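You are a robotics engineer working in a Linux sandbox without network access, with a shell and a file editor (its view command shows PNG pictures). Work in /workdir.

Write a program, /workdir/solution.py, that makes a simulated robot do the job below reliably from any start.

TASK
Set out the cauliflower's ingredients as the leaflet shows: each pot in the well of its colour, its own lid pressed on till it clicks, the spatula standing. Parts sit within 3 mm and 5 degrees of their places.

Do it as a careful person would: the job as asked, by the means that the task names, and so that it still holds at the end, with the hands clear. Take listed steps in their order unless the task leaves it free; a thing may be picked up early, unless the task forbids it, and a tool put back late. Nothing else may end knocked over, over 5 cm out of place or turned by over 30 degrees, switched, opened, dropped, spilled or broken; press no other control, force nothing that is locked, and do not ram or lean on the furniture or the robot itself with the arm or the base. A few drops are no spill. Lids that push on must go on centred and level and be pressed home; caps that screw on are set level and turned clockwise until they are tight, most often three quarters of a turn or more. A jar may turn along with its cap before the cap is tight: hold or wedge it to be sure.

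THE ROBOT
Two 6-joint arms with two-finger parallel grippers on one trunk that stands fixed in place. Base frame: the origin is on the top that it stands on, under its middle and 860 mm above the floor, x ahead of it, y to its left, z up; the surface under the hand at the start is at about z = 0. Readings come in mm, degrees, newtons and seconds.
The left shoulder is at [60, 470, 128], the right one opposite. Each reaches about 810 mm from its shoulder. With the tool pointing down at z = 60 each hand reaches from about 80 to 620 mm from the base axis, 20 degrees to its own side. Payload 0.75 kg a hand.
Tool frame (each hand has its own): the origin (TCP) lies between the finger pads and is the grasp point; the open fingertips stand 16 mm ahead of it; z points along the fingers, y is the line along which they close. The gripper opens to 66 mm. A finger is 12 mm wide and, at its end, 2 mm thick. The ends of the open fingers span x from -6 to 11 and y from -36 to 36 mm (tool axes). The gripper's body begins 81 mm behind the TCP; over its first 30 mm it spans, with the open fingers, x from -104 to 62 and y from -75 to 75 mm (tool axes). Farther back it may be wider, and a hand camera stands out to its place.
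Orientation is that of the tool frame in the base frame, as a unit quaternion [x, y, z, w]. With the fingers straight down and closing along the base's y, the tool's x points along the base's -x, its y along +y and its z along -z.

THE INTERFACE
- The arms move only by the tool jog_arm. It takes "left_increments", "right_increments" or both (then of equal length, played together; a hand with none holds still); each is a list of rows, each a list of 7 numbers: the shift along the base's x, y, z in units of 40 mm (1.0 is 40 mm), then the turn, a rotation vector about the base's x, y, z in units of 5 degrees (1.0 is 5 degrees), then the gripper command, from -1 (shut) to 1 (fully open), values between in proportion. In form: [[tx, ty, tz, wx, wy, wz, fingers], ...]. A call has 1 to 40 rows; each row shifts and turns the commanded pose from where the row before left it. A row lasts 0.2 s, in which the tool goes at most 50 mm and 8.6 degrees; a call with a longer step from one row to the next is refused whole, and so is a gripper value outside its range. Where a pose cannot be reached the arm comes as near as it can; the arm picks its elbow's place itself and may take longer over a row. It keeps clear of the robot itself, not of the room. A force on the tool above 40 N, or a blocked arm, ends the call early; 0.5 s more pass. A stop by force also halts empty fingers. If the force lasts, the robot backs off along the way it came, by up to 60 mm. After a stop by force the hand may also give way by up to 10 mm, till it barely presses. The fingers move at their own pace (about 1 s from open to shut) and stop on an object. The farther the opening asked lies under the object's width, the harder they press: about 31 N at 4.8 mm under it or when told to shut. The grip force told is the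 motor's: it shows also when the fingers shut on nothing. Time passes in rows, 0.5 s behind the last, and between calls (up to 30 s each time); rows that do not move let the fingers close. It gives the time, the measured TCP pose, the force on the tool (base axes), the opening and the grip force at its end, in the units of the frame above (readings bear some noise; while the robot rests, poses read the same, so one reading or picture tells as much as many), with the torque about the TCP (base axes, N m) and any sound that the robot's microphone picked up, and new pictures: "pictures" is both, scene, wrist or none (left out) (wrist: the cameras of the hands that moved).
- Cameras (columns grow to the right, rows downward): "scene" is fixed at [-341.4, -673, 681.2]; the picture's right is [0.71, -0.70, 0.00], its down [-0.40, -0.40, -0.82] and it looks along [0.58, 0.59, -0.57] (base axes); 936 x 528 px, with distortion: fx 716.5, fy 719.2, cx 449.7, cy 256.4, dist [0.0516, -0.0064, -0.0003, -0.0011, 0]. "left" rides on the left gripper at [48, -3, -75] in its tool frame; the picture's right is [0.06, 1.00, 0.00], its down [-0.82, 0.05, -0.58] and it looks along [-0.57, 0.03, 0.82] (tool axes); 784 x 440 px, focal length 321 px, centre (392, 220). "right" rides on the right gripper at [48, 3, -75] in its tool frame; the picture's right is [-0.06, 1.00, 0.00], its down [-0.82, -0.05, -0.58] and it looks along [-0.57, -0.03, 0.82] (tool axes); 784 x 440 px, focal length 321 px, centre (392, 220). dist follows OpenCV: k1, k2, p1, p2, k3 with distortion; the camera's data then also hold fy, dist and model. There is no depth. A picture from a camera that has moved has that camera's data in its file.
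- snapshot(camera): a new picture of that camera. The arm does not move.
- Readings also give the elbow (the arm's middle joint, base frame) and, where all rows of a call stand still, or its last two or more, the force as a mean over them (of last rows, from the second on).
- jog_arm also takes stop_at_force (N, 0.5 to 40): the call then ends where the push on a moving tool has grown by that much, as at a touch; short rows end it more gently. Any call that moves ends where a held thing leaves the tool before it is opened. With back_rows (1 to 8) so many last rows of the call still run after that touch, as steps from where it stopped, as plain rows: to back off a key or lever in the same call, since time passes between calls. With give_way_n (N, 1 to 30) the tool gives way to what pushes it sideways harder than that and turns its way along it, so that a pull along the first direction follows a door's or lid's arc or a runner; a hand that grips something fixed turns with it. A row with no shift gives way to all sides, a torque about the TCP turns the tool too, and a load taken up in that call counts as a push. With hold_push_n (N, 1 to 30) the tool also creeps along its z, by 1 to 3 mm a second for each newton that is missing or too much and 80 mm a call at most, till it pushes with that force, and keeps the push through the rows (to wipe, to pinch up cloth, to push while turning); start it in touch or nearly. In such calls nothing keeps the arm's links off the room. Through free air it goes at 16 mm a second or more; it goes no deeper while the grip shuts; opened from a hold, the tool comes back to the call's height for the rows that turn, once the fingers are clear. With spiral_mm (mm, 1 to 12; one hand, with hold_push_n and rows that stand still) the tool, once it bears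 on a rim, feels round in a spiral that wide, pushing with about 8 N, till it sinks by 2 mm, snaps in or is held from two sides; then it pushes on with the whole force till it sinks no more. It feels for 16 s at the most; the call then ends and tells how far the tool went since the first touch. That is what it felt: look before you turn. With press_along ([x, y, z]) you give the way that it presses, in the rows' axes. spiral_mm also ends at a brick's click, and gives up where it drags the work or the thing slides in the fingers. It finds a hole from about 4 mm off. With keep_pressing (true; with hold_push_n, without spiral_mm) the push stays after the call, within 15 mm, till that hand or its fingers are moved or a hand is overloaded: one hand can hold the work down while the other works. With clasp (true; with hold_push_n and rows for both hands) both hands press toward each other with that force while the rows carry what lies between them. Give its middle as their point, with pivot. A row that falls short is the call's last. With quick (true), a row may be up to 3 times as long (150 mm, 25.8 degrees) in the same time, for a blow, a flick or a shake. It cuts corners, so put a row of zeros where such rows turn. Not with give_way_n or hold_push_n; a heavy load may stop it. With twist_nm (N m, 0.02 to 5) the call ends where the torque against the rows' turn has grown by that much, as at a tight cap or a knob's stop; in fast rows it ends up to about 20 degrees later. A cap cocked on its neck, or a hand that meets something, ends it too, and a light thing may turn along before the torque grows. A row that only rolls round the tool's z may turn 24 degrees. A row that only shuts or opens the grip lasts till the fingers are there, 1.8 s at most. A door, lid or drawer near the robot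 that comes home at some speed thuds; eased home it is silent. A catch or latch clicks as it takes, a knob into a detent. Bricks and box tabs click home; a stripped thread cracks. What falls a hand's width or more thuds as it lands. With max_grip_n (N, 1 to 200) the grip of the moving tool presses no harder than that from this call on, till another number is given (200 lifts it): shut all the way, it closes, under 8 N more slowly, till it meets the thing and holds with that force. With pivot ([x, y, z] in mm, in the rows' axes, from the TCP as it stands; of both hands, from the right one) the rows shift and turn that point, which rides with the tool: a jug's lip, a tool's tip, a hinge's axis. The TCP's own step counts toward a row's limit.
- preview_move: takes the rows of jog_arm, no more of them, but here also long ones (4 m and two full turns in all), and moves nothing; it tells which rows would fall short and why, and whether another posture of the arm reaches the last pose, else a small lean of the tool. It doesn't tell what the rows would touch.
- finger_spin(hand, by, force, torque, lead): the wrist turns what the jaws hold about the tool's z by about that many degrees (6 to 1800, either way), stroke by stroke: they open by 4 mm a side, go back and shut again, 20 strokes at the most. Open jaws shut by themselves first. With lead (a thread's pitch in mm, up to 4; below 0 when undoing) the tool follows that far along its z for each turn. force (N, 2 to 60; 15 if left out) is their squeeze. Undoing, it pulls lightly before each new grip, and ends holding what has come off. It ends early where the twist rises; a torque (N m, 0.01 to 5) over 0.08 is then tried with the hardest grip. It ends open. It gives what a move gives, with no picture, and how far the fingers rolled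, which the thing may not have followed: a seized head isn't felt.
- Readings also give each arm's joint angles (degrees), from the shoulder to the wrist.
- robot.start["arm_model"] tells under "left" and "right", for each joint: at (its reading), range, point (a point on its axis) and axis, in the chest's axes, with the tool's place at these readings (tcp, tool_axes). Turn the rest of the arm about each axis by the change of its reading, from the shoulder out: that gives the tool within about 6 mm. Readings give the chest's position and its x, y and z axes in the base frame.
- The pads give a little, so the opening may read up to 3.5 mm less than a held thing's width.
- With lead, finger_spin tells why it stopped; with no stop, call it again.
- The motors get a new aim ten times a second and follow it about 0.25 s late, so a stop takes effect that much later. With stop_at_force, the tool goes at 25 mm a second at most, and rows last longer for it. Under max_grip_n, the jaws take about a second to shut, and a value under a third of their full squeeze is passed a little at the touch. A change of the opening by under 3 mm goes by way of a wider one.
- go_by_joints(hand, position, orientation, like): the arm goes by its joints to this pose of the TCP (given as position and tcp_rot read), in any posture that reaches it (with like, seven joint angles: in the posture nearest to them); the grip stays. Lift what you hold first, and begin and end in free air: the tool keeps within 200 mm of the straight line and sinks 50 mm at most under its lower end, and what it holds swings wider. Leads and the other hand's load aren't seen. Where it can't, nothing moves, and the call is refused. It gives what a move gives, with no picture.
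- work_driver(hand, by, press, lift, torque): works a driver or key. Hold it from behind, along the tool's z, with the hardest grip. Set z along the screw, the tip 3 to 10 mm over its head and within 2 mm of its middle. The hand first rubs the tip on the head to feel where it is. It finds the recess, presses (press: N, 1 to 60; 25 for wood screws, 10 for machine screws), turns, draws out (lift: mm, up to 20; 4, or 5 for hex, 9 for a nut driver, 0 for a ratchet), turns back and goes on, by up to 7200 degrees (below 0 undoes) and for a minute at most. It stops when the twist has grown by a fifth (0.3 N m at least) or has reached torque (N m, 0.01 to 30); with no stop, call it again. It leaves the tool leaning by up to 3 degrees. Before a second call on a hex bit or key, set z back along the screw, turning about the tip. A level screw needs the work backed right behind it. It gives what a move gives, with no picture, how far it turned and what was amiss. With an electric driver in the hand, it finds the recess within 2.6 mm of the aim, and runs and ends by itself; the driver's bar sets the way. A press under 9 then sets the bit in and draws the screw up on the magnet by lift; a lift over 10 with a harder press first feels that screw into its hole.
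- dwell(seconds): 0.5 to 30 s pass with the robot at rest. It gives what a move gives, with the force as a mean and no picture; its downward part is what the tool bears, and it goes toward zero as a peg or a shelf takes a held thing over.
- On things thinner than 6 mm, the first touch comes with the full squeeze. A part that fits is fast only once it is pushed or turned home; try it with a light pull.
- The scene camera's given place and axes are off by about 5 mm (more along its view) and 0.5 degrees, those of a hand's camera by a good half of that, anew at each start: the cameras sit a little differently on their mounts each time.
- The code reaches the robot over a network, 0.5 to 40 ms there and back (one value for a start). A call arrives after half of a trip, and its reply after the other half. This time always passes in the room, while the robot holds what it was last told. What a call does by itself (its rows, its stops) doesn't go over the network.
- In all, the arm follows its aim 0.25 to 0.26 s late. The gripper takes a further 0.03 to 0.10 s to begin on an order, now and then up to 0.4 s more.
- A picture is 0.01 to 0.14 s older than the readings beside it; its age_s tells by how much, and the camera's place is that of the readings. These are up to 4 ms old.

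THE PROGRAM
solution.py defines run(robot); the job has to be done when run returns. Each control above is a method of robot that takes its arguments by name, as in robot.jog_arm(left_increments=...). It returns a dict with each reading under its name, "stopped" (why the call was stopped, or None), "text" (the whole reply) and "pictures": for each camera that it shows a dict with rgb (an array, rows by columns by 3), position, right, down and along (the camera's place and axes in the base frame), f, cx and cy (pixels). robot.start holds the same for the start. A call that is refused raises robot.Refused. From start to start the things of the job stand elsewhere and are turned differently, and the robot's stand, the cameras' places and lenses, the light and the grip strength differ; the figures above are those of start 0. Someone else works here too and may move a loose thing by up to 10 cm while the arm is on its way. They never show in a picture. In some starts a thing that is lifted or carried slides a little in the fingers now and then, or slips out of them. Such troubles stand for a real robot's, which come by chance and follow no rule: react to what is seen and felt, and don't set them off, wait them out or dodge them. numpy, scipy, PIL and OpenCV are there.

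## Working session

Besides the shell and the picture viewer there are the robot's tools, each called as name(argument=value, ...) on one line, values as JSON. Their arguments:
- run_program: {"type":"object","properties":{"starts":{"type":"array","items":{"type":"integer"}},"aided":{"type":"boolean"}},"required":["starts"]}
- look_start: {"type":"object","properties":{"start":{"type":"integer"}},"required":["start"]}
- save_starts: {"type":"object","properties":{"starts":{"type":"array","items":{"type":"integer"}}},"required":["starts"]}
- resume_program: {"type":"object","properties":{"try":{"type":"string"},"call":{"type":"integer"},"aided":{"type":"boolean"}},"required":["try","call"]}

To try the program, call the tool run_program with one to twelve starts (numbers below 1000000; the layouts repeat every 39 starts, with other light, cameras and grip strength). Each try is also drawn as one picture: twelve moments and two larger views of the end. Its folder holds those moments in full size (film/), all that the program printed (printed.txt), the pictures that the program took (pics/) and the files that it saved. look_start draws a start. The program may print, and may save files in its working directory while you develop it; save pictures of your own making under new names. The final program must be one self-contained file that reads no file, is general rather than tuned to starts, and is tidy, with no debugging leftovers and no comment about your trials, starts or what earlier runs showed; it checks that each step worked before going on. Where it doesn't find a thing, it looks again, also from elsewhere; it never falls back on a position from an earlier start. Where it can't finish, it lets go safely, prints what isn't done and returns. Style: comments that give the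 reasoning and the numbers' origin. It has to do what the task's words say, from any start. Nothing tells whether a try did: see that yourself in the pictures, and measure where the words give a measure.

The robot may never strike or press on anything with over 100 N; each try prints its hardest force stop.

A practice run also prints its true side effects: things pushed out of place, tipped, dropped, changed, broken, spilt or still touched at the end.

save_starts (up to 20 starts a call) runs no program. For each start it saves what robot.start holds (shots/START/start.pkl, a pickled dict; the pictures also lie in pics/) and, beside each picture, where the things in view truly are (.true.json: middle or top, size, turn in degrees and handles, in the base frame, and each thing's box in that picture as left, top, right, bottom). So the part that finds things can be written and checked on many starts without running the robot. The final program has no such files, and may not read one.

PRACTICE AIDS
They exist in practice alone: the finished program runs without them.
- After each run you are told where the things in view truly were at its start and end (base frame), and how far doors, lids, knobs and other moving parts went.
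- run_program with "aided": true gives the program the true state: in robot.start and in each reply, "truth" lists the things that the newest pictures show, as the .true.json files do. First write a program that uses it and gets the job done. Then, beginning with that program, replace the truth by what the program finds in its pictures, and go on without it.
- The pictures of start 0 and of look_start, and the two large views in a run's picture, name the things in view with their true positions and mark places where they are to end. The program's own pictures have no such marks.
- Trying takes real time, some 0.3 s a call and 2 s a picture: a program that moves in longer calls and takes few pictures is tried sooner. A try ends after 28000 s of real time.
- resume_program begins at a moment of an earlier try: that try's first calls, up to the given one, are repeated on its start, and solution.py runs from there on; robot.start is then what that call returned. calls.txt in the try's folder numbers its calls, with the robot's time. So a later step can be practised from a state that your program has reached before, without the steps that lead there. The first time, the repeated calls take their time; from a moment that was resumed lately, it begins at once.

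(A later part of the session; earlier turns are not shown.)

run_program(starts=[113,114,115,116,117,118,119,120,121,122,123,124], aided=false)

```text
start 113: the program ran to its end; ended at 738 s after 348 calls; force stops 0; side effects: none; picture: runs/030_start113/film.png
truly, at the start (base frame, mm): orange parmesan pot middle [147.0, 283.0, 20.0], turned 43.0 degrees; yellow butter pot middle [240.0, 302.0, 32.0], turned -131.0 degrees; teal oil pot middle [379.0, 426.0, 32.0], turned 111.0 degrees; purple garlic pot middle [470.0, 195.0, 20.0], turned -164.0 degrees; blue salt pot middle [472.0, 350.0, 20.0], turned -15.0 degrees; red pepper pot middle [308.0, 456.0, 32.0], turned -25.0 degrees; green herbs pot middle [365.0, 307.0, 32.0], turned -92.0 degrees; pink mini spatula middle [405.0, -320.0, 75.0], turned -90.0 degrees; orange parmesan lid middle [260.0, -190.0, 20.0], turned 103.0 degrees; yellow butter lid middle [179.0, -338.0, 15.0], turned -152.0 degrees; teal oil lid middle [158.0, -210.0, 8.0], turned -64.0 degrees; purple garlic lid middle [376.0, -235.0, 20.0], turned 86.0 degrees; blue salt lid middle [149.0, -100.0, 8.0], turned -61.0 degrees; red pepper lid middle [319.0, -295.0, 20.0], turned -70.0 degrees; green herbs lid middle [464.0, -120.0, 11.0], turned -101.0 degrees; walnut prep block middle [320.0, 50.0, 30.0], turned -90.0 degrees
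truly, at the end (base frame, mm): orange parmesan pot middle [368.0, 162.0, 52.0], turned 58.0 degrees; yellow butter pot middle [368.0, 81.0, 52.0], turned -136.0 degrees; teal oil pot middle [369.0, 6.0, 52.0], turned 111.0 degrees; purple garlic pot middle [369.0, -66.0, 52.0], turned 168.0 degrees; blue salt pot middle [281.0, 125.0, 52.0], turned -55.0 degrees; red pepper pot middle [281.0, 46.0, 52.0], turned -85.0 degrees; green herbs pot middle [281.0, -25.0, 52.0], turned -121.0 degrees; pink mini spatula middle [275.0, -83.0, 95.0], turned -89.0 degrees; orange parmesan lid middle [368.0, 162.0, 74.0], turned 123.0 degrees; yellow butter lid middle [368.0, 81.0, 74.0], turned 115.0 degrees; teal oil lid middle [369.0, 6.0, 74.0], turned -114.0 degrees; purple garlic lid middle [369.0, -66.0, 74.0], turned 72.0 degrees; blue salt lid middle [281.0, 125.0, 74.0], turned -41.0 degrees; red pepper lid middle [281.0, 46.0, 74.0], turned -41.0 degrees; green herbs lid middle [281.0, -25.0, 74.0], turned -43.0 degrees; teaspoon middle [275.0, -480.0, 7.0], turned -86.0 degrees
truly, parts that move: hot plate dial turns from 0 (shut) to -240 (open) degrees: -0 at the start, -0 to -0 on the way, -0 at the end; dial turns from 0 (shut) to 355 (open) degrees: 0 at the start, 0 to 0 on the way, 0 at the end
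Trouble: the fingers did not close on the teal lid
Trouble: the right arm fell short: out of reach
All parts are in their places.

start 114: the program ran to its end; ended at 643 s after 278 calls; force stops 0; side effects: none; picture: runs/030_start114/film.png
truly, at the start (base frame, mm): orange parmesan pot middle [396.0, 266.0, 32.0], turned 36.0 degrees; yellow butter pot middle [245.0, 159.0, 32.0], turned 38.0 degrees; teal oil pot middle [491.0, 242.0, 20.0], turned -89.0 degrees; purple garlic pot middle [163.0, 240.0, 20.0], turned 5.0 degrees; blue salt pot middle [192.0, -25.0, 32.0], turned -91.0 degrees; red pepper pot middle [135.0, 164.0, 20.0], turned 122.0 degrees; green herbs pot middle [256.0, 312.0, 32.0], turned -15.0 degrees; pink mini spatula middle [405.0, -420.0, 75.0], turned -90.0 degrees; orange parmesan lid middle [355.0, -278.0, 20.0], turned 55.0 degrees; yellow butter lid middle [331.0, -362.0, 20.0], turned -59.0 degrees; teal oil lid middle [169.0, -220.0, 11.0], turned -26.0 degrees; purple garlic lid middle [477.0, -288.0, 8.0], turned 156.0 degrees; blue salt lid middle [459.0, -440.0, 16.0], turned 142.0 degrees; red pepper lid middle [195.0, -108.0, 20.0], turned -15.0 degrees; green herbs lid middle [221.0, -452.0, 20.0], turned -102.0 degrees; walnut prep block middle [320.0, -50.0, 30.0], turned -90.0 degrees
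truly, at the end (base frame, mm): orange parmesan pot middle [369.0, 61.0, 52.0], turned 6.0 degrees; yellow butter pot middle [368.0, -18.0, 52.0], turned 39.0 degrees; teal oil pot middle [368.0, -93.0, 52.0], turned -178.0 degrees; purple garlic pot middle [368.0, -166.0, 52.0], turned -16.0 degrees; blue salt pot middle [281.0, 25.0, 52.0], turned -70.0 degrees; red pepper pot middle [281.0, -54.0, 52.0], turned 142.0 degrees; green herbs pot middle [279.0, -125.0, 52.0], turned -30.0 degrees; pink mini spatula middle [274.0, -183.0, 95.0], turned -90.0 degrees; orange parmesan lid middle [369.0, 61.0, 74.0], turned 85.0 degrees; yellow butter lid middle [368.0, -17.0, 74.0], turned 1.0 degrees; teal oil lid middle [368.0, -93.0, 74.0], turned -2.0 degrees; purple garlic lid middle [368.0, -166.0, 74.0], turned -139.0 degrees; blue salt lid middle [281.0, 25.0, 74.0], turned -163.0 degrees; red pepper lid middle [281.0, -54.0, 74.0], turned 25.0 degrees; green herbs lid middle [279.0, -125.0, 74.0], turned -52.0 degrees; steel pot middle [435.0, 585.0, 139.0], turned -90.0 degrees
truly, parts that move: hot plate dial turns from 0 (shut) to -240 (open) degrees: -0 at the start, -0 to -0 on the way, -0 at the end; dial turns from 0 (shut) to 355 (open) degrees: 0 at the start, 0 to 0 on the way, 0 at the end
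Trouble: the teal pot is no longer where it was
All parts are in their places.

start 115: the program ran to its end; ended at 593 s after 311 calls; force stops 0; side effects: none; picture: runs/030_start115/film.png
truly, at the start (base frame, mm): orange parmesan pot middle [234.0, 401.0, 32.0], turned -128.0 degrees; yellow butter pot middle [375.0, 94.0, 25.0], turned -12.0 degrees; teal oil pot middle [340.0, 210.0, 32.0], turned -75.0 degrees; purple garlic pot middle [65.0, 207.0, 20.0], turned 114.0 degrees; blue salt pot middle [371.0, 308.0, 26.0], turned -47.0 degrees; red pepper pot middle [98.0, 338.0, 32.0], turned -124.0 degrees; green herbs pot middle [186.0, 211.0, 32.0], turned 99.0 degrees; pink mini spatula middle [305.0, -370.0, 75.0], turned -90.0 degrees; orange parmesan lid middle [329.0, -210.0, 20.0], turned 115.0 degrees; yellow butter lid middle [194.0, -397.0, 20.0], turned 65.0 degrees; teal oil lid middle [364.0, -358.0, 14.0], turned -168.0 degrees; purple garlic lid middle [215.0, -294.0, 20.0], turned 9.0 degrees; blue salt lid middle [99.0, -278.0, 20.0], turned 81.0 degrees; red pepper lid middle [375.0, -295.0, 8.0], turned -88.0 degrees; green herbs lid middle [61.0, -184.0, 8.0], turned 161.0 degrees; ingredient leaflet middle [510.0, 0.0, 133.0], turned -90.0 degrees
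truly, at the end (base frame, mm): orange parmesan pot middle [268.0, 113.0, 52.0], turned 172.0 degrees; yellow butter pot middle [269.0, 32.0, 52.0], turned -60.0 degrees; teal oil pot middle [268.0, -44.0, 52.0], turned -109.0 degrees; purple garlic pot middle [268.0, -116.0, 52.0], turned 119.0 degrees; blue salt pot middle [180.0, 75.0, 52.0], turned -110.0 degrees; red pepper pot middle [181.0, -3.0, 52.0], turned -118.0 degrees; green herbs pot middle [181.0, -74.0, 52.0], turned 94.0 degrees; pink mini spatula middle [175.0, -132.0, 95.0], turned -92.0 degrees; orange parmesan lid middle [268.0, 113.0, 74.0], turned 150.0 degrees; yellow butter lid middle [269.0, 32.0, 74.0], turned 86.0 degrees; teal oil lid middle [268.0, -44.0, 74.0], turned -108.0 degrees; purple garlic lid middle [268.0, -116.0, 74.0], turned 19.0 degrees; blue salt lid middle [180.0, 75.0, 74.0], turned 76.0 degrees; red pepper lid middle [181.0, -3.0, 74.0], turned -33.0 degrees; green herbs lid middle [181.0, -74.0, 74.0], turned -164.0 degrees; steel pot middle [335.0, 635.0, 139.0], turned -90.0 degrees
truly, parts that move: hot plate dial turns from 0 (shut) to -240 (open) degrees: -0 at the start, -0 to -0 on the way, -0 at the end; dial turns from 0 (shut) to 355 (open) degrees: 0 at the start, 0 to 0 on the way, 0 at the end
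All parts are in their places.

start 116: the program ran to its end; ended at 694 s after 306 calls; force stops 0; side effects: none; picture: runs/030_start116/film.png
truly, at the start (base frame, mm): orange parmesan pot middle [160.0, 136.0, 25.0], turned 43.0 degrees; yellow butter pot middle [404.0, 194.0, 32.0], turned 75.0 degrees; teal oil pot middle [307.0, 204.0, 32.0], turned -107.0 degrees; purple garlic pot middle [392.0, 298.0, 32.0], turned -133.0 degrees; blue salt pot middle [197.0, 248.0, 32.0], turned 0.0 degrees; red pepper pot middle [472.0, 174.0, 20.0], turned -107.0 degrees; green herbs pot middle [477.0, 75.0, 20.0], turned 24.0 degrees; pink mini spatula middle [405.0, -420.0, 75.0], turned -90.0 degrees; orange parmesan lid middle [244.0, -453.0, 20.0], turned -148.0 degrees; yellow butter lid middle [136.0, -273.0, 8.0], turned -141.0 degrees; teal oil lid middle [220.0, -373.0, 20.0], turned 99.0 degrees; purple garlic lid middle [239.0, -268.0, 20.0], turned -174.0 degrees; red pepper lid middle [459.0, -224.0, 14.0], turned -71.0 degrees; green herbs lid middle [374.0, -244.0, 20.0], turned 10.0 degrees; walnut prep block middle [320.0, -50.0, 30.0], turned -90.0 degrees; ingredient board middle [320.0, -50.0, 17.0], turned -90.0 degrees
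truly, at the end (base frame, mm): orange parmesan pot middle [368.0, 62.0, 52.0], turned 19.0 degrees; yellow butter pot middle [369.0, -18.0, 52.0], turned 54.0 degrees; teal oil pot middle [368.0, -93.0, 52.0], turned -96.0 degrees; purple garlic pot middle [368.0, -167.0, 52.0], turned 166.0 degrees; blue salt pot middle [281.0, 26.0, 52.0], turned -1.0 degrees; red pepper pot middle [280.0, -55.0, 52.0], turned -122.0 degrees; green herbs pot middle [281.0, -126.0, 52.0], turned -12.0 degrees; pink mini spatula middle [274.0, -183.0, 95.0], turned -91.0 degrees; orange parmesan lid middle [368.0, 62.0, 74.0], turned -99.0 degrees; yellow butter lid middle [369.0, -18.0, 74.0], turned -151.0 degrees; teal oil lid middle [368.0, -93.0, 74.0], turned 126.0 degrees; purple garlic lid middle [368.0, -167.0, 74.0], turned -179.0 degrees; blue salt lid middle [281.0, 26.0, 74.0], turned 158.0 degrees; red pepper lid middle [280.0, -55.0, 74.0], turned 35.0 degrees; green herbs lid middle [281.0, -126.0, 74.0], turned 9.0 degrees; steel pot middle [435.0, 585.0, 139.0], turned -90.0 degrees
All parts are in their places.

start 117: the program ran to its end; ended at 786 s after 404 calls; force stops 0; side effects: none; picture: runs/030_start117/film.png
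truly, at the start (base frame, mm): orange parmesan pot middle [326.0, 204.0, 32.0], turned 95.0 degrees; yellow butter pot middle [419.0, 200.0, 26.0], turned 125.0 degrees; teal oil pot middle [117.0, 351.0, 20.0], turned 101.0 degrees; purple garlic pot middle [378.0, 352.0, 32.0], turned 17.0 degrees; blue salt pot middle [248.0, 223.0, 32.0], turned 101.0 degrees; red pepper pot middle [189.0, 326.0, 32.0], turned -166.0 degrees; green herbs pot middle [105.0, 207.0, 17.0], turned 87.0 degrees; pink mini spatula middle [355.0, -370.0, 75.0], turned -90.0 degrees; orange parmesan lid middle [256.0, -210.0, 20.0], turned 162.0 degrees; yellow butter lid middle [114.0, -197.0, 8.0], turned -152.0 degrees; teal oil lid middle [206.0, -285.0, 20.0], turned 178.0 degrees; purple garlic lid middle [423.0, -147.0, 8.0], turned 124.0 degrees; blue salt lid middle [353.0, -297.0, 20.0], turned 73.0 degrees; red pepper lid middle [101.0, -311.0, 8.0], turned -86.0 degrees; green herbs lid middle [148.0, -88.0, 20.0], turned -177.0 degrees; small mixing bowl middle [375.0, -535.0, 39.0], turned -90.0 degrees
truly, at the end (base frame, mm): orange parmesan pot middle [318.0, 112.0, 52.0], turned 142.0 degrees; yellow butter pot middle [319.0, 33.0, 52.0], turned 66.0 degrees; teal oil pot middle [319.0, -44.0, 52.0], turned -47.0 degrees; purple garlic pot middle [319.0, -116.0, 52.0], turned -44.0 degrees; blue salt pot middle [230.0, 74.0, 52.0], turned 88.0 degrees; red pepper pot middle [231.0, -3.0, 52.0], turned 169.0 degrees; green herbs pot middle [229.0, -76.0, 52.0], turned -58.0 degrees; pink mini spatula middle [225.0, -132.0, 95.0], turned -90.0 degrees; orange parmesan lid middle [318.0, 112.0, 74.0], turned 141.0 degrees; yellow butter lid middle [319.0, 33.0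, 74.0], turned -112.0 degrees; teal oil lid middle [319.0, -44.0, 74.0], turned -176.0 degrees; purple garlic lid middle [319.0, -116.0, 74.0], turned 163.0 degrees; blue salt lid middle [231.0, 75.0, 75.0], turned -162.0 degrees; red pepper lid middle [231.0, -3.0, 74.0], turned -81.0 degrees; green herbs lid middle [229.0, -76.0, 74.0], turned -127.0 degrees; steel pot middle [385.0, 635.0, 139.0], turned -90.0 degrees
truly, parts that move: hot plate dial turns from 0 (shut) to -240 (open) degrees: -0 at the start, -0 to -0 on the way, -0 at the end
Trouble: the left arm fell short: stopped in row 8 (left hand): the held thing left the tool; the commanded pose is now the measured one
Trouble: the left arm fell short: stopped in row 18 (left hand): the held thing left the tool; the commanded pose is now the measured one
Trouble: the green pot is no longer where it was
All parts are in their places.

start 118: the program ran to its end; ended at 820 s after 352 calls; force stops 0; side effects: none; picture: runs/030_start118/film.png
truly, at the start (base frame, mm): orange parmesan pot middle [419.0, 431.0, 32.0], turned 30.0 degrees; yellow butter pot middle [494.0, 258.0, 22.0], turned 86.0 degrees; teal oil pot middle [291.0, 457.0, 32.0], turned 7.0 degrees; purple garlic pot middle [151.0, 343.0, 20.0], turned -55.0 degrees; blue salt pot middle [223.0, 410.0, 32.0], turned 119.0 degrees; red pepper pot middle [270.0, 338.0, 32.0], turned 109.0 degrees; green herbs pot middle [491.0, 116.0, 17.0], turned 93.0 degrees; pink mini spatula middle [405.0, -320.0, 75.0], turned -90.0 degrees; orange parmesan lid middle [235.0, -162.0, 20.0], turned -90.0 degrees; yellow butter lid middle [160.0, -195.0, 8.0], turned -3.0 degrees; teal oil lid middle [202.0,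 -323.0, 20.0], turned 134.0 degrees; purple garlic lid middle [191.0, -74.0, 20.0], turned -111.0 degrees; blue salt lid middle [475.0, -158.0, 8.0], turned 81.0 degrees; red pepper lid middle [300.0, -327.0, 20.0], turned 65.0 degrees; green herbs lid middle [262.0, -239.0, 20.0], turned -56.0 degrees; walnut prep block middle [320.0, 50.0, 30.0], turned -90.0 degrees
truly, at the end (base frame, mm): orange parmesan pot middle [368.0, 162.0, 52.0], turned 45.0 degrees; yellow butter pot middle [368.0, 82.0, 52.0], turned -114.0 degrees; teal oil pot middle [369.0, 6.0, 52.0], turned -52.0 degrees; purple garlic pot middle [369.0, -66.0, 52.0], turned -65.0 degrees; blue salt pot middle [280.0, 125.0, 52.0], turned 79.0 degrees; red pepper pot middle [281.0, 45.0, 52.0], turned 79.0 degrees; green herbs pot middle [281.0, -25.0, 52.0], turned -121.0 degrees; pink mini spatula middle [276.0, -82.0, 95.0], turned -90.0 degrees; orange parmesan lid middle [368.0, 162.0, 74.0], turned -65.0 degrees; yellow butter lid middle [368.0, 82.0, 74.0], turned 26.0 degrees; teal oil lid middle [369.0, 6.0, 74.0], turned 144.0 degrees; purple garlic lid middle [369.0, -66.0, 74.0], turned -81.0 degrees; blue salt lid middle [280.0, 125.0, 74.0], turned 146.0 degrees; red pepper lid middle [281.0, 45.0, 74.0], turned 94.0 degrees; green herbs lid middle [281.0, -25.0, 74.0], turned -46.0 degrees; small mixing bowl middle [425.0, -485.0, 39.0], turned -90.0 degrees
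truly, parts that move: hot plate dial turns from 0 (shut) to -240 (open) degrees: -0 at the start, -0 to -0 on the way, -0 at the end
All parts are in their places.

start 119: the program ran to its end; ended at 692 s after 324 calls; force stops 0; side effects: none; picture: runs/030_start119/film.png
truly, at the start (base frame, mm): orange parmesan pot middle [45.0, 214.0, 20.0], turned 128.0 degrees; yellow butter pot middle [58.0, 299.0, 20.0], turned 119.0 degrees; teal oil pot middle [347.0, 374.0, 32.0], turned 80.0 degrees; purple garlic pot middle [290.0, 233.0, 32.0], turned 10.0 degrees; blue salt pot middle [164.0, 237.0, 32.0], turned 62.0 degrees; red pepper pot middle [376.0, 276.0, 20.0], turned -160.0 degrees; green herbs pot middle [285.0, 309.0, 32.0], turned 134.0 degrees; pink mini spatula middle [305.0, -370.0, 75.0], turned -90.0 degrees; orange parmesan lid middle [229.0, -203.0, 20.0], turned -88.0 degrees; yellow butter lid middle [274.0, -314.0, 20.0], turned -113.0 degrees; teal oil lid middle [81.0, -283.0, 16.0], turned 10.0 degrees; purple garlic lid middle [78.0, -139.0, 13.0], turned -118.0 degrees; blue salt lid middle [385.0, -357.0, 8.0], turned -133.0 degrees; red pepper lid middle [161.0, -367.0, 20.0], turned -154.0 degrees; green herbs lid middle [312.0, -229.0, 20.0], turned -145.0 degrees; ingredient leaflet middle [510.0, 0.0, 133.0], turned -90.0 degrees
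truly, at the end (base frame, mm): orange parmesan pot middle [268.0, 112.0, 52.0], turned 156.0 degrees; yellow butter pot middle [268.0, 33.0, 52.0], turned 150.0 degrees; teal oil pot middle [268.0, -43.0, 52.0], turned 65.0 degrees; purple garlic pot middle [269.0, -115.0, 52.0], turned -14.0 degrees; blue salt pot middle [180.0, 76.0, 52.0], turned 56.0 degrees; red pepper pot middle [180.0, -4.0, 52.0], turned 155.0 degrees; green herbs pot middle [179.0, -75.0, 52.0], turned 95.0 degrees; pink mini spatula middle [176.0, -132.0, 95.0], turned -89.0 degrees; orange parmesan lid middle [268.0, 112.0, 75.0], turned -72.0 degrees; yellow butter lid middle [268.0, 33.0, 74.0], turned -118.0 degrees; teal oil lid middle [268.0, -43.0, 74.0], turned -112.0 degrees; purple garlic lid middle [269.0, -115.0, 74.0], turned -74.0 degrees; blue salt lid middle [180.0, 76.0, 74.0], turned -28.0 degrees; red pepper lid middle [180.0, -4.0, 74.0], turned -128.0 degrees; green herbs lid middle [179.0, -75.0, 74.0], turned -116.0 degrees; steel pot middle [335.0, 635.0, 139.0], turned -90.0 degrees
truly, parts that move: hot plate dial turns from 0 (shut) to -240 (open) degrees: -0 at the start, -0 to -0 on the way, -0 at the end; dial turns from 0 (shut) to 355 (open) degrees: 0 at the start, 0 to 0 on the way, 0 at the end
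All parts are in their places.

start 120: the program ran to its end; ended at 702 s after 295 calls; force stops 0; side effects: none; picture: runs/030_start120/film.png
truly, at the start (base frame, mm): orange parmesan pot middle [138.0, 247.0, 20.0], turned 125.0 degrees; yellow butter pot middle [313.0, 420.0, 32.0], turned -47.0 degrees; teal oil pot middle [259.0, 268.0, 32.0], turned -106.0 degrees; purple garlic pot middle [406.0, 406.0, 32.0], turned -108.0 degrees; blue salt pot middle [199.0, 394.0, 32.0], turned 79.0 degrees; red pepper pot middle [498.0, 194.0, 17.0], turned 91.0 degrees; green herbs pot middle [370.0, 272.0, 32.0], turned -18.0 degrees; pink mini spatula middle [405.0, -320.0, 75.0], turned -90.0 degrees; orange parmesan lid middle [164.0, -192.0, 11.0], turned 166.0 degrees; yellow butter lid middle [462.0, -312.0, 15.0], turned 118.0 degrees; teal oil lid middle [151.0, -293.0, 8.0], turned -8.0 degrees; purple garlic lid middle [289.0, -213.0, 20.0], turned -155.0 degrees; blue salt lid middle [433.0, -214.0, 20.0], turned 61.0 degrees; red pepper lid middle [448.0, -60.0, 20.0], turned -147.0 degrees; green herbs lid middle [258.0, -316.0, 20.0], turned 119.0 degrees; walnut prep block middle [320.0, 50.0, 30.0], turned -90.0 degrees
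truly, at the end (base frame, mm): orange parmesan pot middle [368.0, 163.0, 52.0], turned 150.0 degrees; yellow butter pot middle [368.0, 82.0, 52.0], turned -81.0 degrees; teal oil pot middle [368.0, 7.0, 52.0], turned -126.0 degrees; purple garlic pot middle [368.0, -65.0, 52.0], turned -167.0 degrees; blue salt pot middle [280.0, 126.0, 52.0], turned 49.0 degrees; red pepper pot middle [280.0, 46.0, 52.0], turned -9.0 degrees; green herbs pot middle [281.0, -24.0, 52.0], turned -48.0 degrees; pink mini spatula middle [275.0, -83.0, 95.0], turned -91.0 degrees; orange parmesan lid middle [368.0, 163.0, 74.0], turned -76.0 degrees; yellow butter lid middle [368.0, 82.0, 74.0], turned -159.0 degrees; teal oil lid middle [368.0, 7.0, 74.0], turned -8.0 degrees; purple garlic lid middle [368.0, -65.0, 74.0], turned -145.0 degrees; blue salt lid middle [280.0, 126.0, 74.0], turned 135.0 degrees; red pepper lid middle [280.0, 46.0, 75.0], turned -92.0 degrees; green herbs lid middle [281.0, -24.0, 74.0], turned 139.0 degrees; small mixing bowl middle [425.0, -485.0, 39.0], turned -90.0 degrees
truly, parts that move: hot plate dial turns from 0 (shut) to -240 (open) degrees: -0 at the start, -0 to -0 on the way, -0 at the end
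All parts are in their places.

start 121: the program ran to its end; ended at 740 s after 351 calls; force stops 0; side effects: none; picture: runs/030_start121/film.png
truly, at the start (base frame, mm): orange parmesan pot middle [472.0, 377.0, 26.0], turned 135.0 degrees; yellow butter pot middle [343.0, 270.0, 32.0], turned -84.0 degrees; teal oil pot middle [469.0, 186.0, 26.0], turned -133.0 degrees; purple garlic pot middle [232.0, 349.0, 32.0], turned -58.0 degrees; blue salt pot middle [354.0, 352.0, 32.0], turned -114.0 degrees; red pepper pot middle [168.0, 277.0, 20.0], turned 142.0 degrees; green herbs pot middle [146.0, 197.0, 17.0], turned 90.0 degrees; pink mini spatula middle [405.0, -320.0, 75.0], turned -90.0 degrees; yellow butter lid middle [262.0, -265.0, 20.0], turned 17.0 degrees; teal oil lid middle [158.0, -211.0, 8.0], turned 179.0 degrees; purple garlic lid middle [170.0, -280.0, 8.0], turned -34.0 degrees; blue salt lid middle [232.0, -169.0, 20.0], turned 84.0 degrees; red pepper lid middle [404.0, -173.0, 20.0], turned 165.0 degrees; green herbs lid middle [479.0, -206.0, 8.0], turned 179.0 degrees; walnut prep block middle [320.0, 50.0, 30.0], turned -90.0 degrees; ingredient board middle [320.0, 50.0, 17.0], turned -90.0 degrees
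truly, at the end (base frame, mm): orange parmesan pot middle [368.0, 162.0, 52.0], turned 91.0 degrees; yellow butter pot middle [369.0, 82.0, 52.0], turned -99.0 degrees; teal oil pot middle [368.0, 7.0, 52.0], turned 165.0 degrees; purple garlic pot middle [368.0, -66.0, 52.0], turned -88.0 degrees; blue salt pot middle [281.0, 126.0, 52.0], turned -116.0 degrees; red pepper pot middle [281.0, 46.0, 52.0], turned 141.0 degrees; green herbs pot middle [280.0, -25.0, 52.0], turned 25.0 degrees; pink mini spatula middle [275.0, -83.0, 95.0], turned -90.0 degrees; orange parmesan lid middle [368.0, 162.0, 74.0], turned -179.0 degrees; yellow butter lid middle [369.0, 82.0, 74.0], turned 67.0 degrees; teal oil lid middle [368.0, 7.0, 74.0], turned -160.0 degrees; purple garlic lid middle [368.0, -66.0, 74.0], turned 16.0 degrees; blue salt lid middle [281.0, 126.0, 74.0], turned 94.0 degrees; red pepper lid middle [281.0, 46.0, 75.0], turned -161.0 degrees; green herbs lid middle [280.0, -25.0, 74.0], turned -111.0 degrees; small mixing bowl middle [425.0, -485.0, 39.0], turned -90.0 degrees
truly, parts that move: hot plate dial turns from 0 (shut) to -240 (open) degrees: -0 at the start, -0 to -0 on the way, -0 at the end; dial turns from 0 (shut) to 355 (open) degrees: 0 at the start, 0 to 0 on the way, 0 at the end
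All parts are in their places.

start 122: the program ran to its end; ended at 721 s after 311 calls; force stops 0; side effects: none; picture: runs/030_start122/film.png
truly, at the start (base frame, mm): orange parmesan pot middle [211.0, 333.0, 32.0], turned -165.0 degrees; yellow butter pot middle [426.0, 235.0, 32.0], turned 103.0 degrees; teal oil pot middle [469.0, 320.0, 26.0], turned 142.0 degrees; purple garlic pot middle [280.0, 290.0, 32.0], turned 115.0 degrees; blue salt pot middle [139.0, 147.0, 20.0], turned -80.0 degrees; red pepper pot middle [332.0, 220.0, 32.0], turned 161.0 degrees; green herbs pot middle [156.0, 247.0, 20.0], turned -112.0 degrees; pink mini spatula middle [405.0, -420.0, 75.0], turned -90.0 degrees; orange parmesan lid middle [145.0, -314.0, 8.0], turned -78.0 degrees; yellow butter lid middle [365.0, -288.0, 20.0], turned 171.0 degrees; teal oil lid middle [345.0, -396.0, 20.0], turned -56.0 degrees; purple garlic lid middle [493.0, -427.0, 8.0], turned -27.0 degrees; blue salt lid middle [149.0, -197.0, 8.0], turned 2.0 degrees; red pepper lid middle [298.0, -315.0, 20.0], turned 69.0 degrees; green herbs lid middle [257.0, -416.0, 20.0], turned -26.0 degrees; walnut prep block middle [320.0, -50.0, 30.0], turned -90.0 degrees
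truly, at the end (base frame, mm): orange parmesan pot middle [368.0, 63.0, 52.0], turned 175.0 degrees; yellow butter pot middle [369.0, -18.0, 52.0], turned 86.0 degrees; teal oil pot middle [369.0, -94.0, 52.0], turned 64.0 degrees; purple garlic pot middle [368.0, -166.0, 52.0], turned 62.0 degrees; blue salt pot middle [281.0, 26.0, 52.0], turned -60.0 degrees; red pepper pot middle [281.0, -54.0, 52.0], turned 142.0 degrees; green herbs pot middle [281.0, -125.0, 52.0], turned -148.0 degrees; pink mini spatula middle [275.0, -183.0, 95.0], turned -90.0 degrees; orange parmesan lid middle [368.0, 63.0, 74.0], turned -68.0 degrees; yellow butter lid middle [369.0, -18.0, 74.0], turned -159.0 degrees; teal oil lid middle [369.0, -94.0, 74.0], turned -22.0 degrees; purple garlic lid middle [368.0, -166.0, 74.0], turned -12.0 degrees; blue salt lid middle [281.0, 26.0, 74.0], turned -7.0 degrees; red pepper lid middle [281.0, -54.0, 75.0], turned 98.0 degrees; green herbs lid middle [281.0, -125.0, 74.0], turned 15.0 degrees; steel pot middle [435.0, 585.0, 139.0], turned -90.0 degrees
truly, parts that move: hot plate dial turns from 0 (shut) to -240 (open) degrees: -0 at the start, -0 to -0 on the way, -0 at the end
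All parts are in their places.

start 123: the program ran to its end; ended at 655 s after 296 calls; force stops 0; side effects: none; picture: runs/030_start123/film.png
truly, at the start (base frame, mm): orange parmesan pot middle [143.0, 282.0, 20.0], turned -39.0 degrees; yellow butter pot middle [447.0, 326.0, 32.0], turned -10.0 degrees; teal oil pot middle [334.0, 147.0, 32.0], turned 108.0 degrees; purple garlic pot middle [470.0, 36.0, 20.0], turned -146.0 degrees; blue salt pot middle [282.0, 333.0, 32.0], turned 150.0 degrees; red pepper pot middle [269.0, 235.0, 32.0], turned -156.0 degrees; green herbs pot middle [478.0, 105.0, 25.0], turned -90.0 degrees; pink mini spatula middle [405.0, -420.0, 75.0], turned -90.0 degrees; orange parmesan lid middle [179.0, -204.0, 16.0], turned -58.0 degrees; yellow butter lid middle [207.0, -426.0, 20.0], turned 5.0 degrees; teal oil lid middle [473.0, -448.0, 8.0], turned 46.0 degrees; purple garlic lid middle [165.0, -280.0, 8.0], turned -46.0 degrees; blue salt lid middle [401.0, -322.0, 20.0], turned 26.0 degrees; red pepper lid middle [469.0, -283.0, 8.0], turned -51.0 degrees; green herbs lid middle [278.0, -271.0, 20.0], turned 0.0 degrees; walnut prep block middle [320.0, -50.0, 30.0], turned -90.0 degrees
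truly, at the end (base frame, mm): orange parmesan pot middle [369.0, 62.0, 52.0], turned -24.0 degrees; yellow butter pot middle [369.0, -18.0, 52.0], turned -110.0 degrees; teal oil pot middle [369.0, -94.0, 52.0], turned 98.0 degrees; purple garlic pot middle [368.0, -166.0, 52.0], turned -151.0 degrees; blue salt pot middle [280.0, 25.0, 52.0], turned 120.0 degrees; red pepper pot middle [280.0, -54.0, 52.0], turned -165.0 degrees; green herbs pot middle [280.0, -125.0, 52.0], turned 179.0 degrees; pink mini spatula middle [275.0, -183.0, 95.0], turned -90.0 degrees; orange parmesan lid middle [369.0, 62.0, 74.0], turned -5.0 degrees; yellow butter lid middle [369.0, -18.0, 74.0], turned 46.0 degrees; teal oil lid middle [369.0, -94.0, 74.0], turned 71.0 degrees; purple garlic lid middle [368.0, -166.0, 74.0], turned -32.0 degrees; blue salt lid middle [280.0, 25.0, 74.0], turned 36.0 degrees; red pepper lid middle [280.0, -54.0, 74.0], turned -1.0 degrees; green herbs lid middle [280.0, -125.0, 74.0], turned 20.0 degrees; steel pot middle [435.0, 585.0, 139.0], turned -90.0 degrees
truly, parts that move: hot plate dial turns from 0 (shut) to -240 (open) degrees: -0 at the start, -0 to -0 on the way, -0 at the end
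All parts are in their places.

start 124: the program ran to its end; ended at 1934 s after 581 calls; force stops 0; side effects: none; picture: runs/030_start124/film.png
truly, at the start (base frame, mm): orange parmesan pot middle [352.0, 343.0, 32.0], turned -69.0 degrees; yellow butter pot middle [222.0, 330.0, 32.0], turned -142.0 degrees; teal oil pot middle [193.0, 191.0, 32.0], turned -4.0 degrees; purple garlic pot middle [216.0, 419.0, 32.0], turned -51.0 degrees; blue salt pot middle [405.0, 452.0, 32.0], turned 94.0 degrees; red pepper pot middle [313.0, 266.0, 32.0], turned -20.0 degrees; green herbs pot middle [481.0, 179.0, 17.0], turned 83.0 degrees; pink mini spatula middle [405.0, -320.0, 75.0], turned -90.0 degrees; orange parmesan lid middle [235.0, -162.0, 20.0], turned -90.0 degrees; yellow butter lid middle [204.0, -234.0, 20.0], turned -18.0 degrees; teal oil lid middle [314.0, -150.0, 20.0], turned 82.0 degrees; purple garlic lid middle [460.0, -336.0, 14.0], turned -55.0 degrees; blue salt lid middle [395.0, -234.0, 20.0], turned 169.0 degrees; red pepper lid middle [178.0, -71.0, 13.0], turned -99.0 degrees; green herbs lid middle [253.0, -325.0, 20.0], turned 146.0 degrees; walnut prep block middle [320.0, 50.0, 30.0], turned -90.0 degrees
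truly, at the end (base frame, mm): orange parmesan pot middle [368.0, 163.0, 52.0], turned -39.0 degrees; yellow butter pot middle [369.0, 82.0, 52.0], turned -147.0 degrees; teal oil pot middle [367.0, 6.0, 52.0], turned -9.0 degrees; purple garlic pot middle [368.0, -67.0, 52.0], turned -93.0 degrees; blue salt pot middle [281.0, 126.0, 52.0], turned 101.0 degrees; red pepper pot middle [281.0, 46.0, 52.0], turned -40.0 degrees; green herbs pot middle [281.0, -25.0, 52.0], turned -61.0 degrees; pink mini spatula middle [275.0, -82.0, 95.0], turned 89.0 degrees; orange parmesan lid middle [368.0, 163.0, 74.0], turned -80.0 degrees; yellow butter lid middle [369.0, 82.0, 74.0], turned 12.0 degrees; teal oil lid middle [367.0, 6.0, 74.0], turned 92.0 degrees; purple garlic lid middle [368.0, -67.0, 74.0], turned -1.0 degrees; blue salt lid middle [281.0, 126.0, 74.0], turned -106.0 degrees; red pepper lid middle [281.0, 46.0, 74.0], turned -51.0 degrees; green herbs lid middle [281.0, -25.0, 74.0], turned 163.0 degrees; teaspoon middle [275.0, -480.0, 7.0], turned -86.0 degrees
truly, parts that move: hot plate dial turns from 0 (shut) to -240 (open) degrees: -0 at the start, -0 to -0 on the way, -0 at the end
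Trouble: the left arm fell short: stopped in row 8 (left hand): the held thing left the tool; the commanded pose is now the measured one
Trouble: the pink spatula is no longer where it was
Trouble: the pink spatula is no longer where it was
Trouble: the pink spatula is no longer where it was
Trouble: the pink spatula is no longer where it was
Trouble: the pink spatula is no longer where it was
Trouble: the fingers did not close on the pink spatula
Trouble: the pink spatula cannot be made out
All parts are in their places.
```

```bash
cd /workdir && md5sum solution.py dev/final_030.py && python3 -m py_compile solution.py && wc -l solution.py && grep -nE "open\(|pickle|truth|dbg|\.json" solution.py | head
```

```text
3a7118d92562e1a32997c1920cd73391  solution.py
3a7118d92562e1a32997c1920cd73391  dev/final_030.py
2279 solution.py
```

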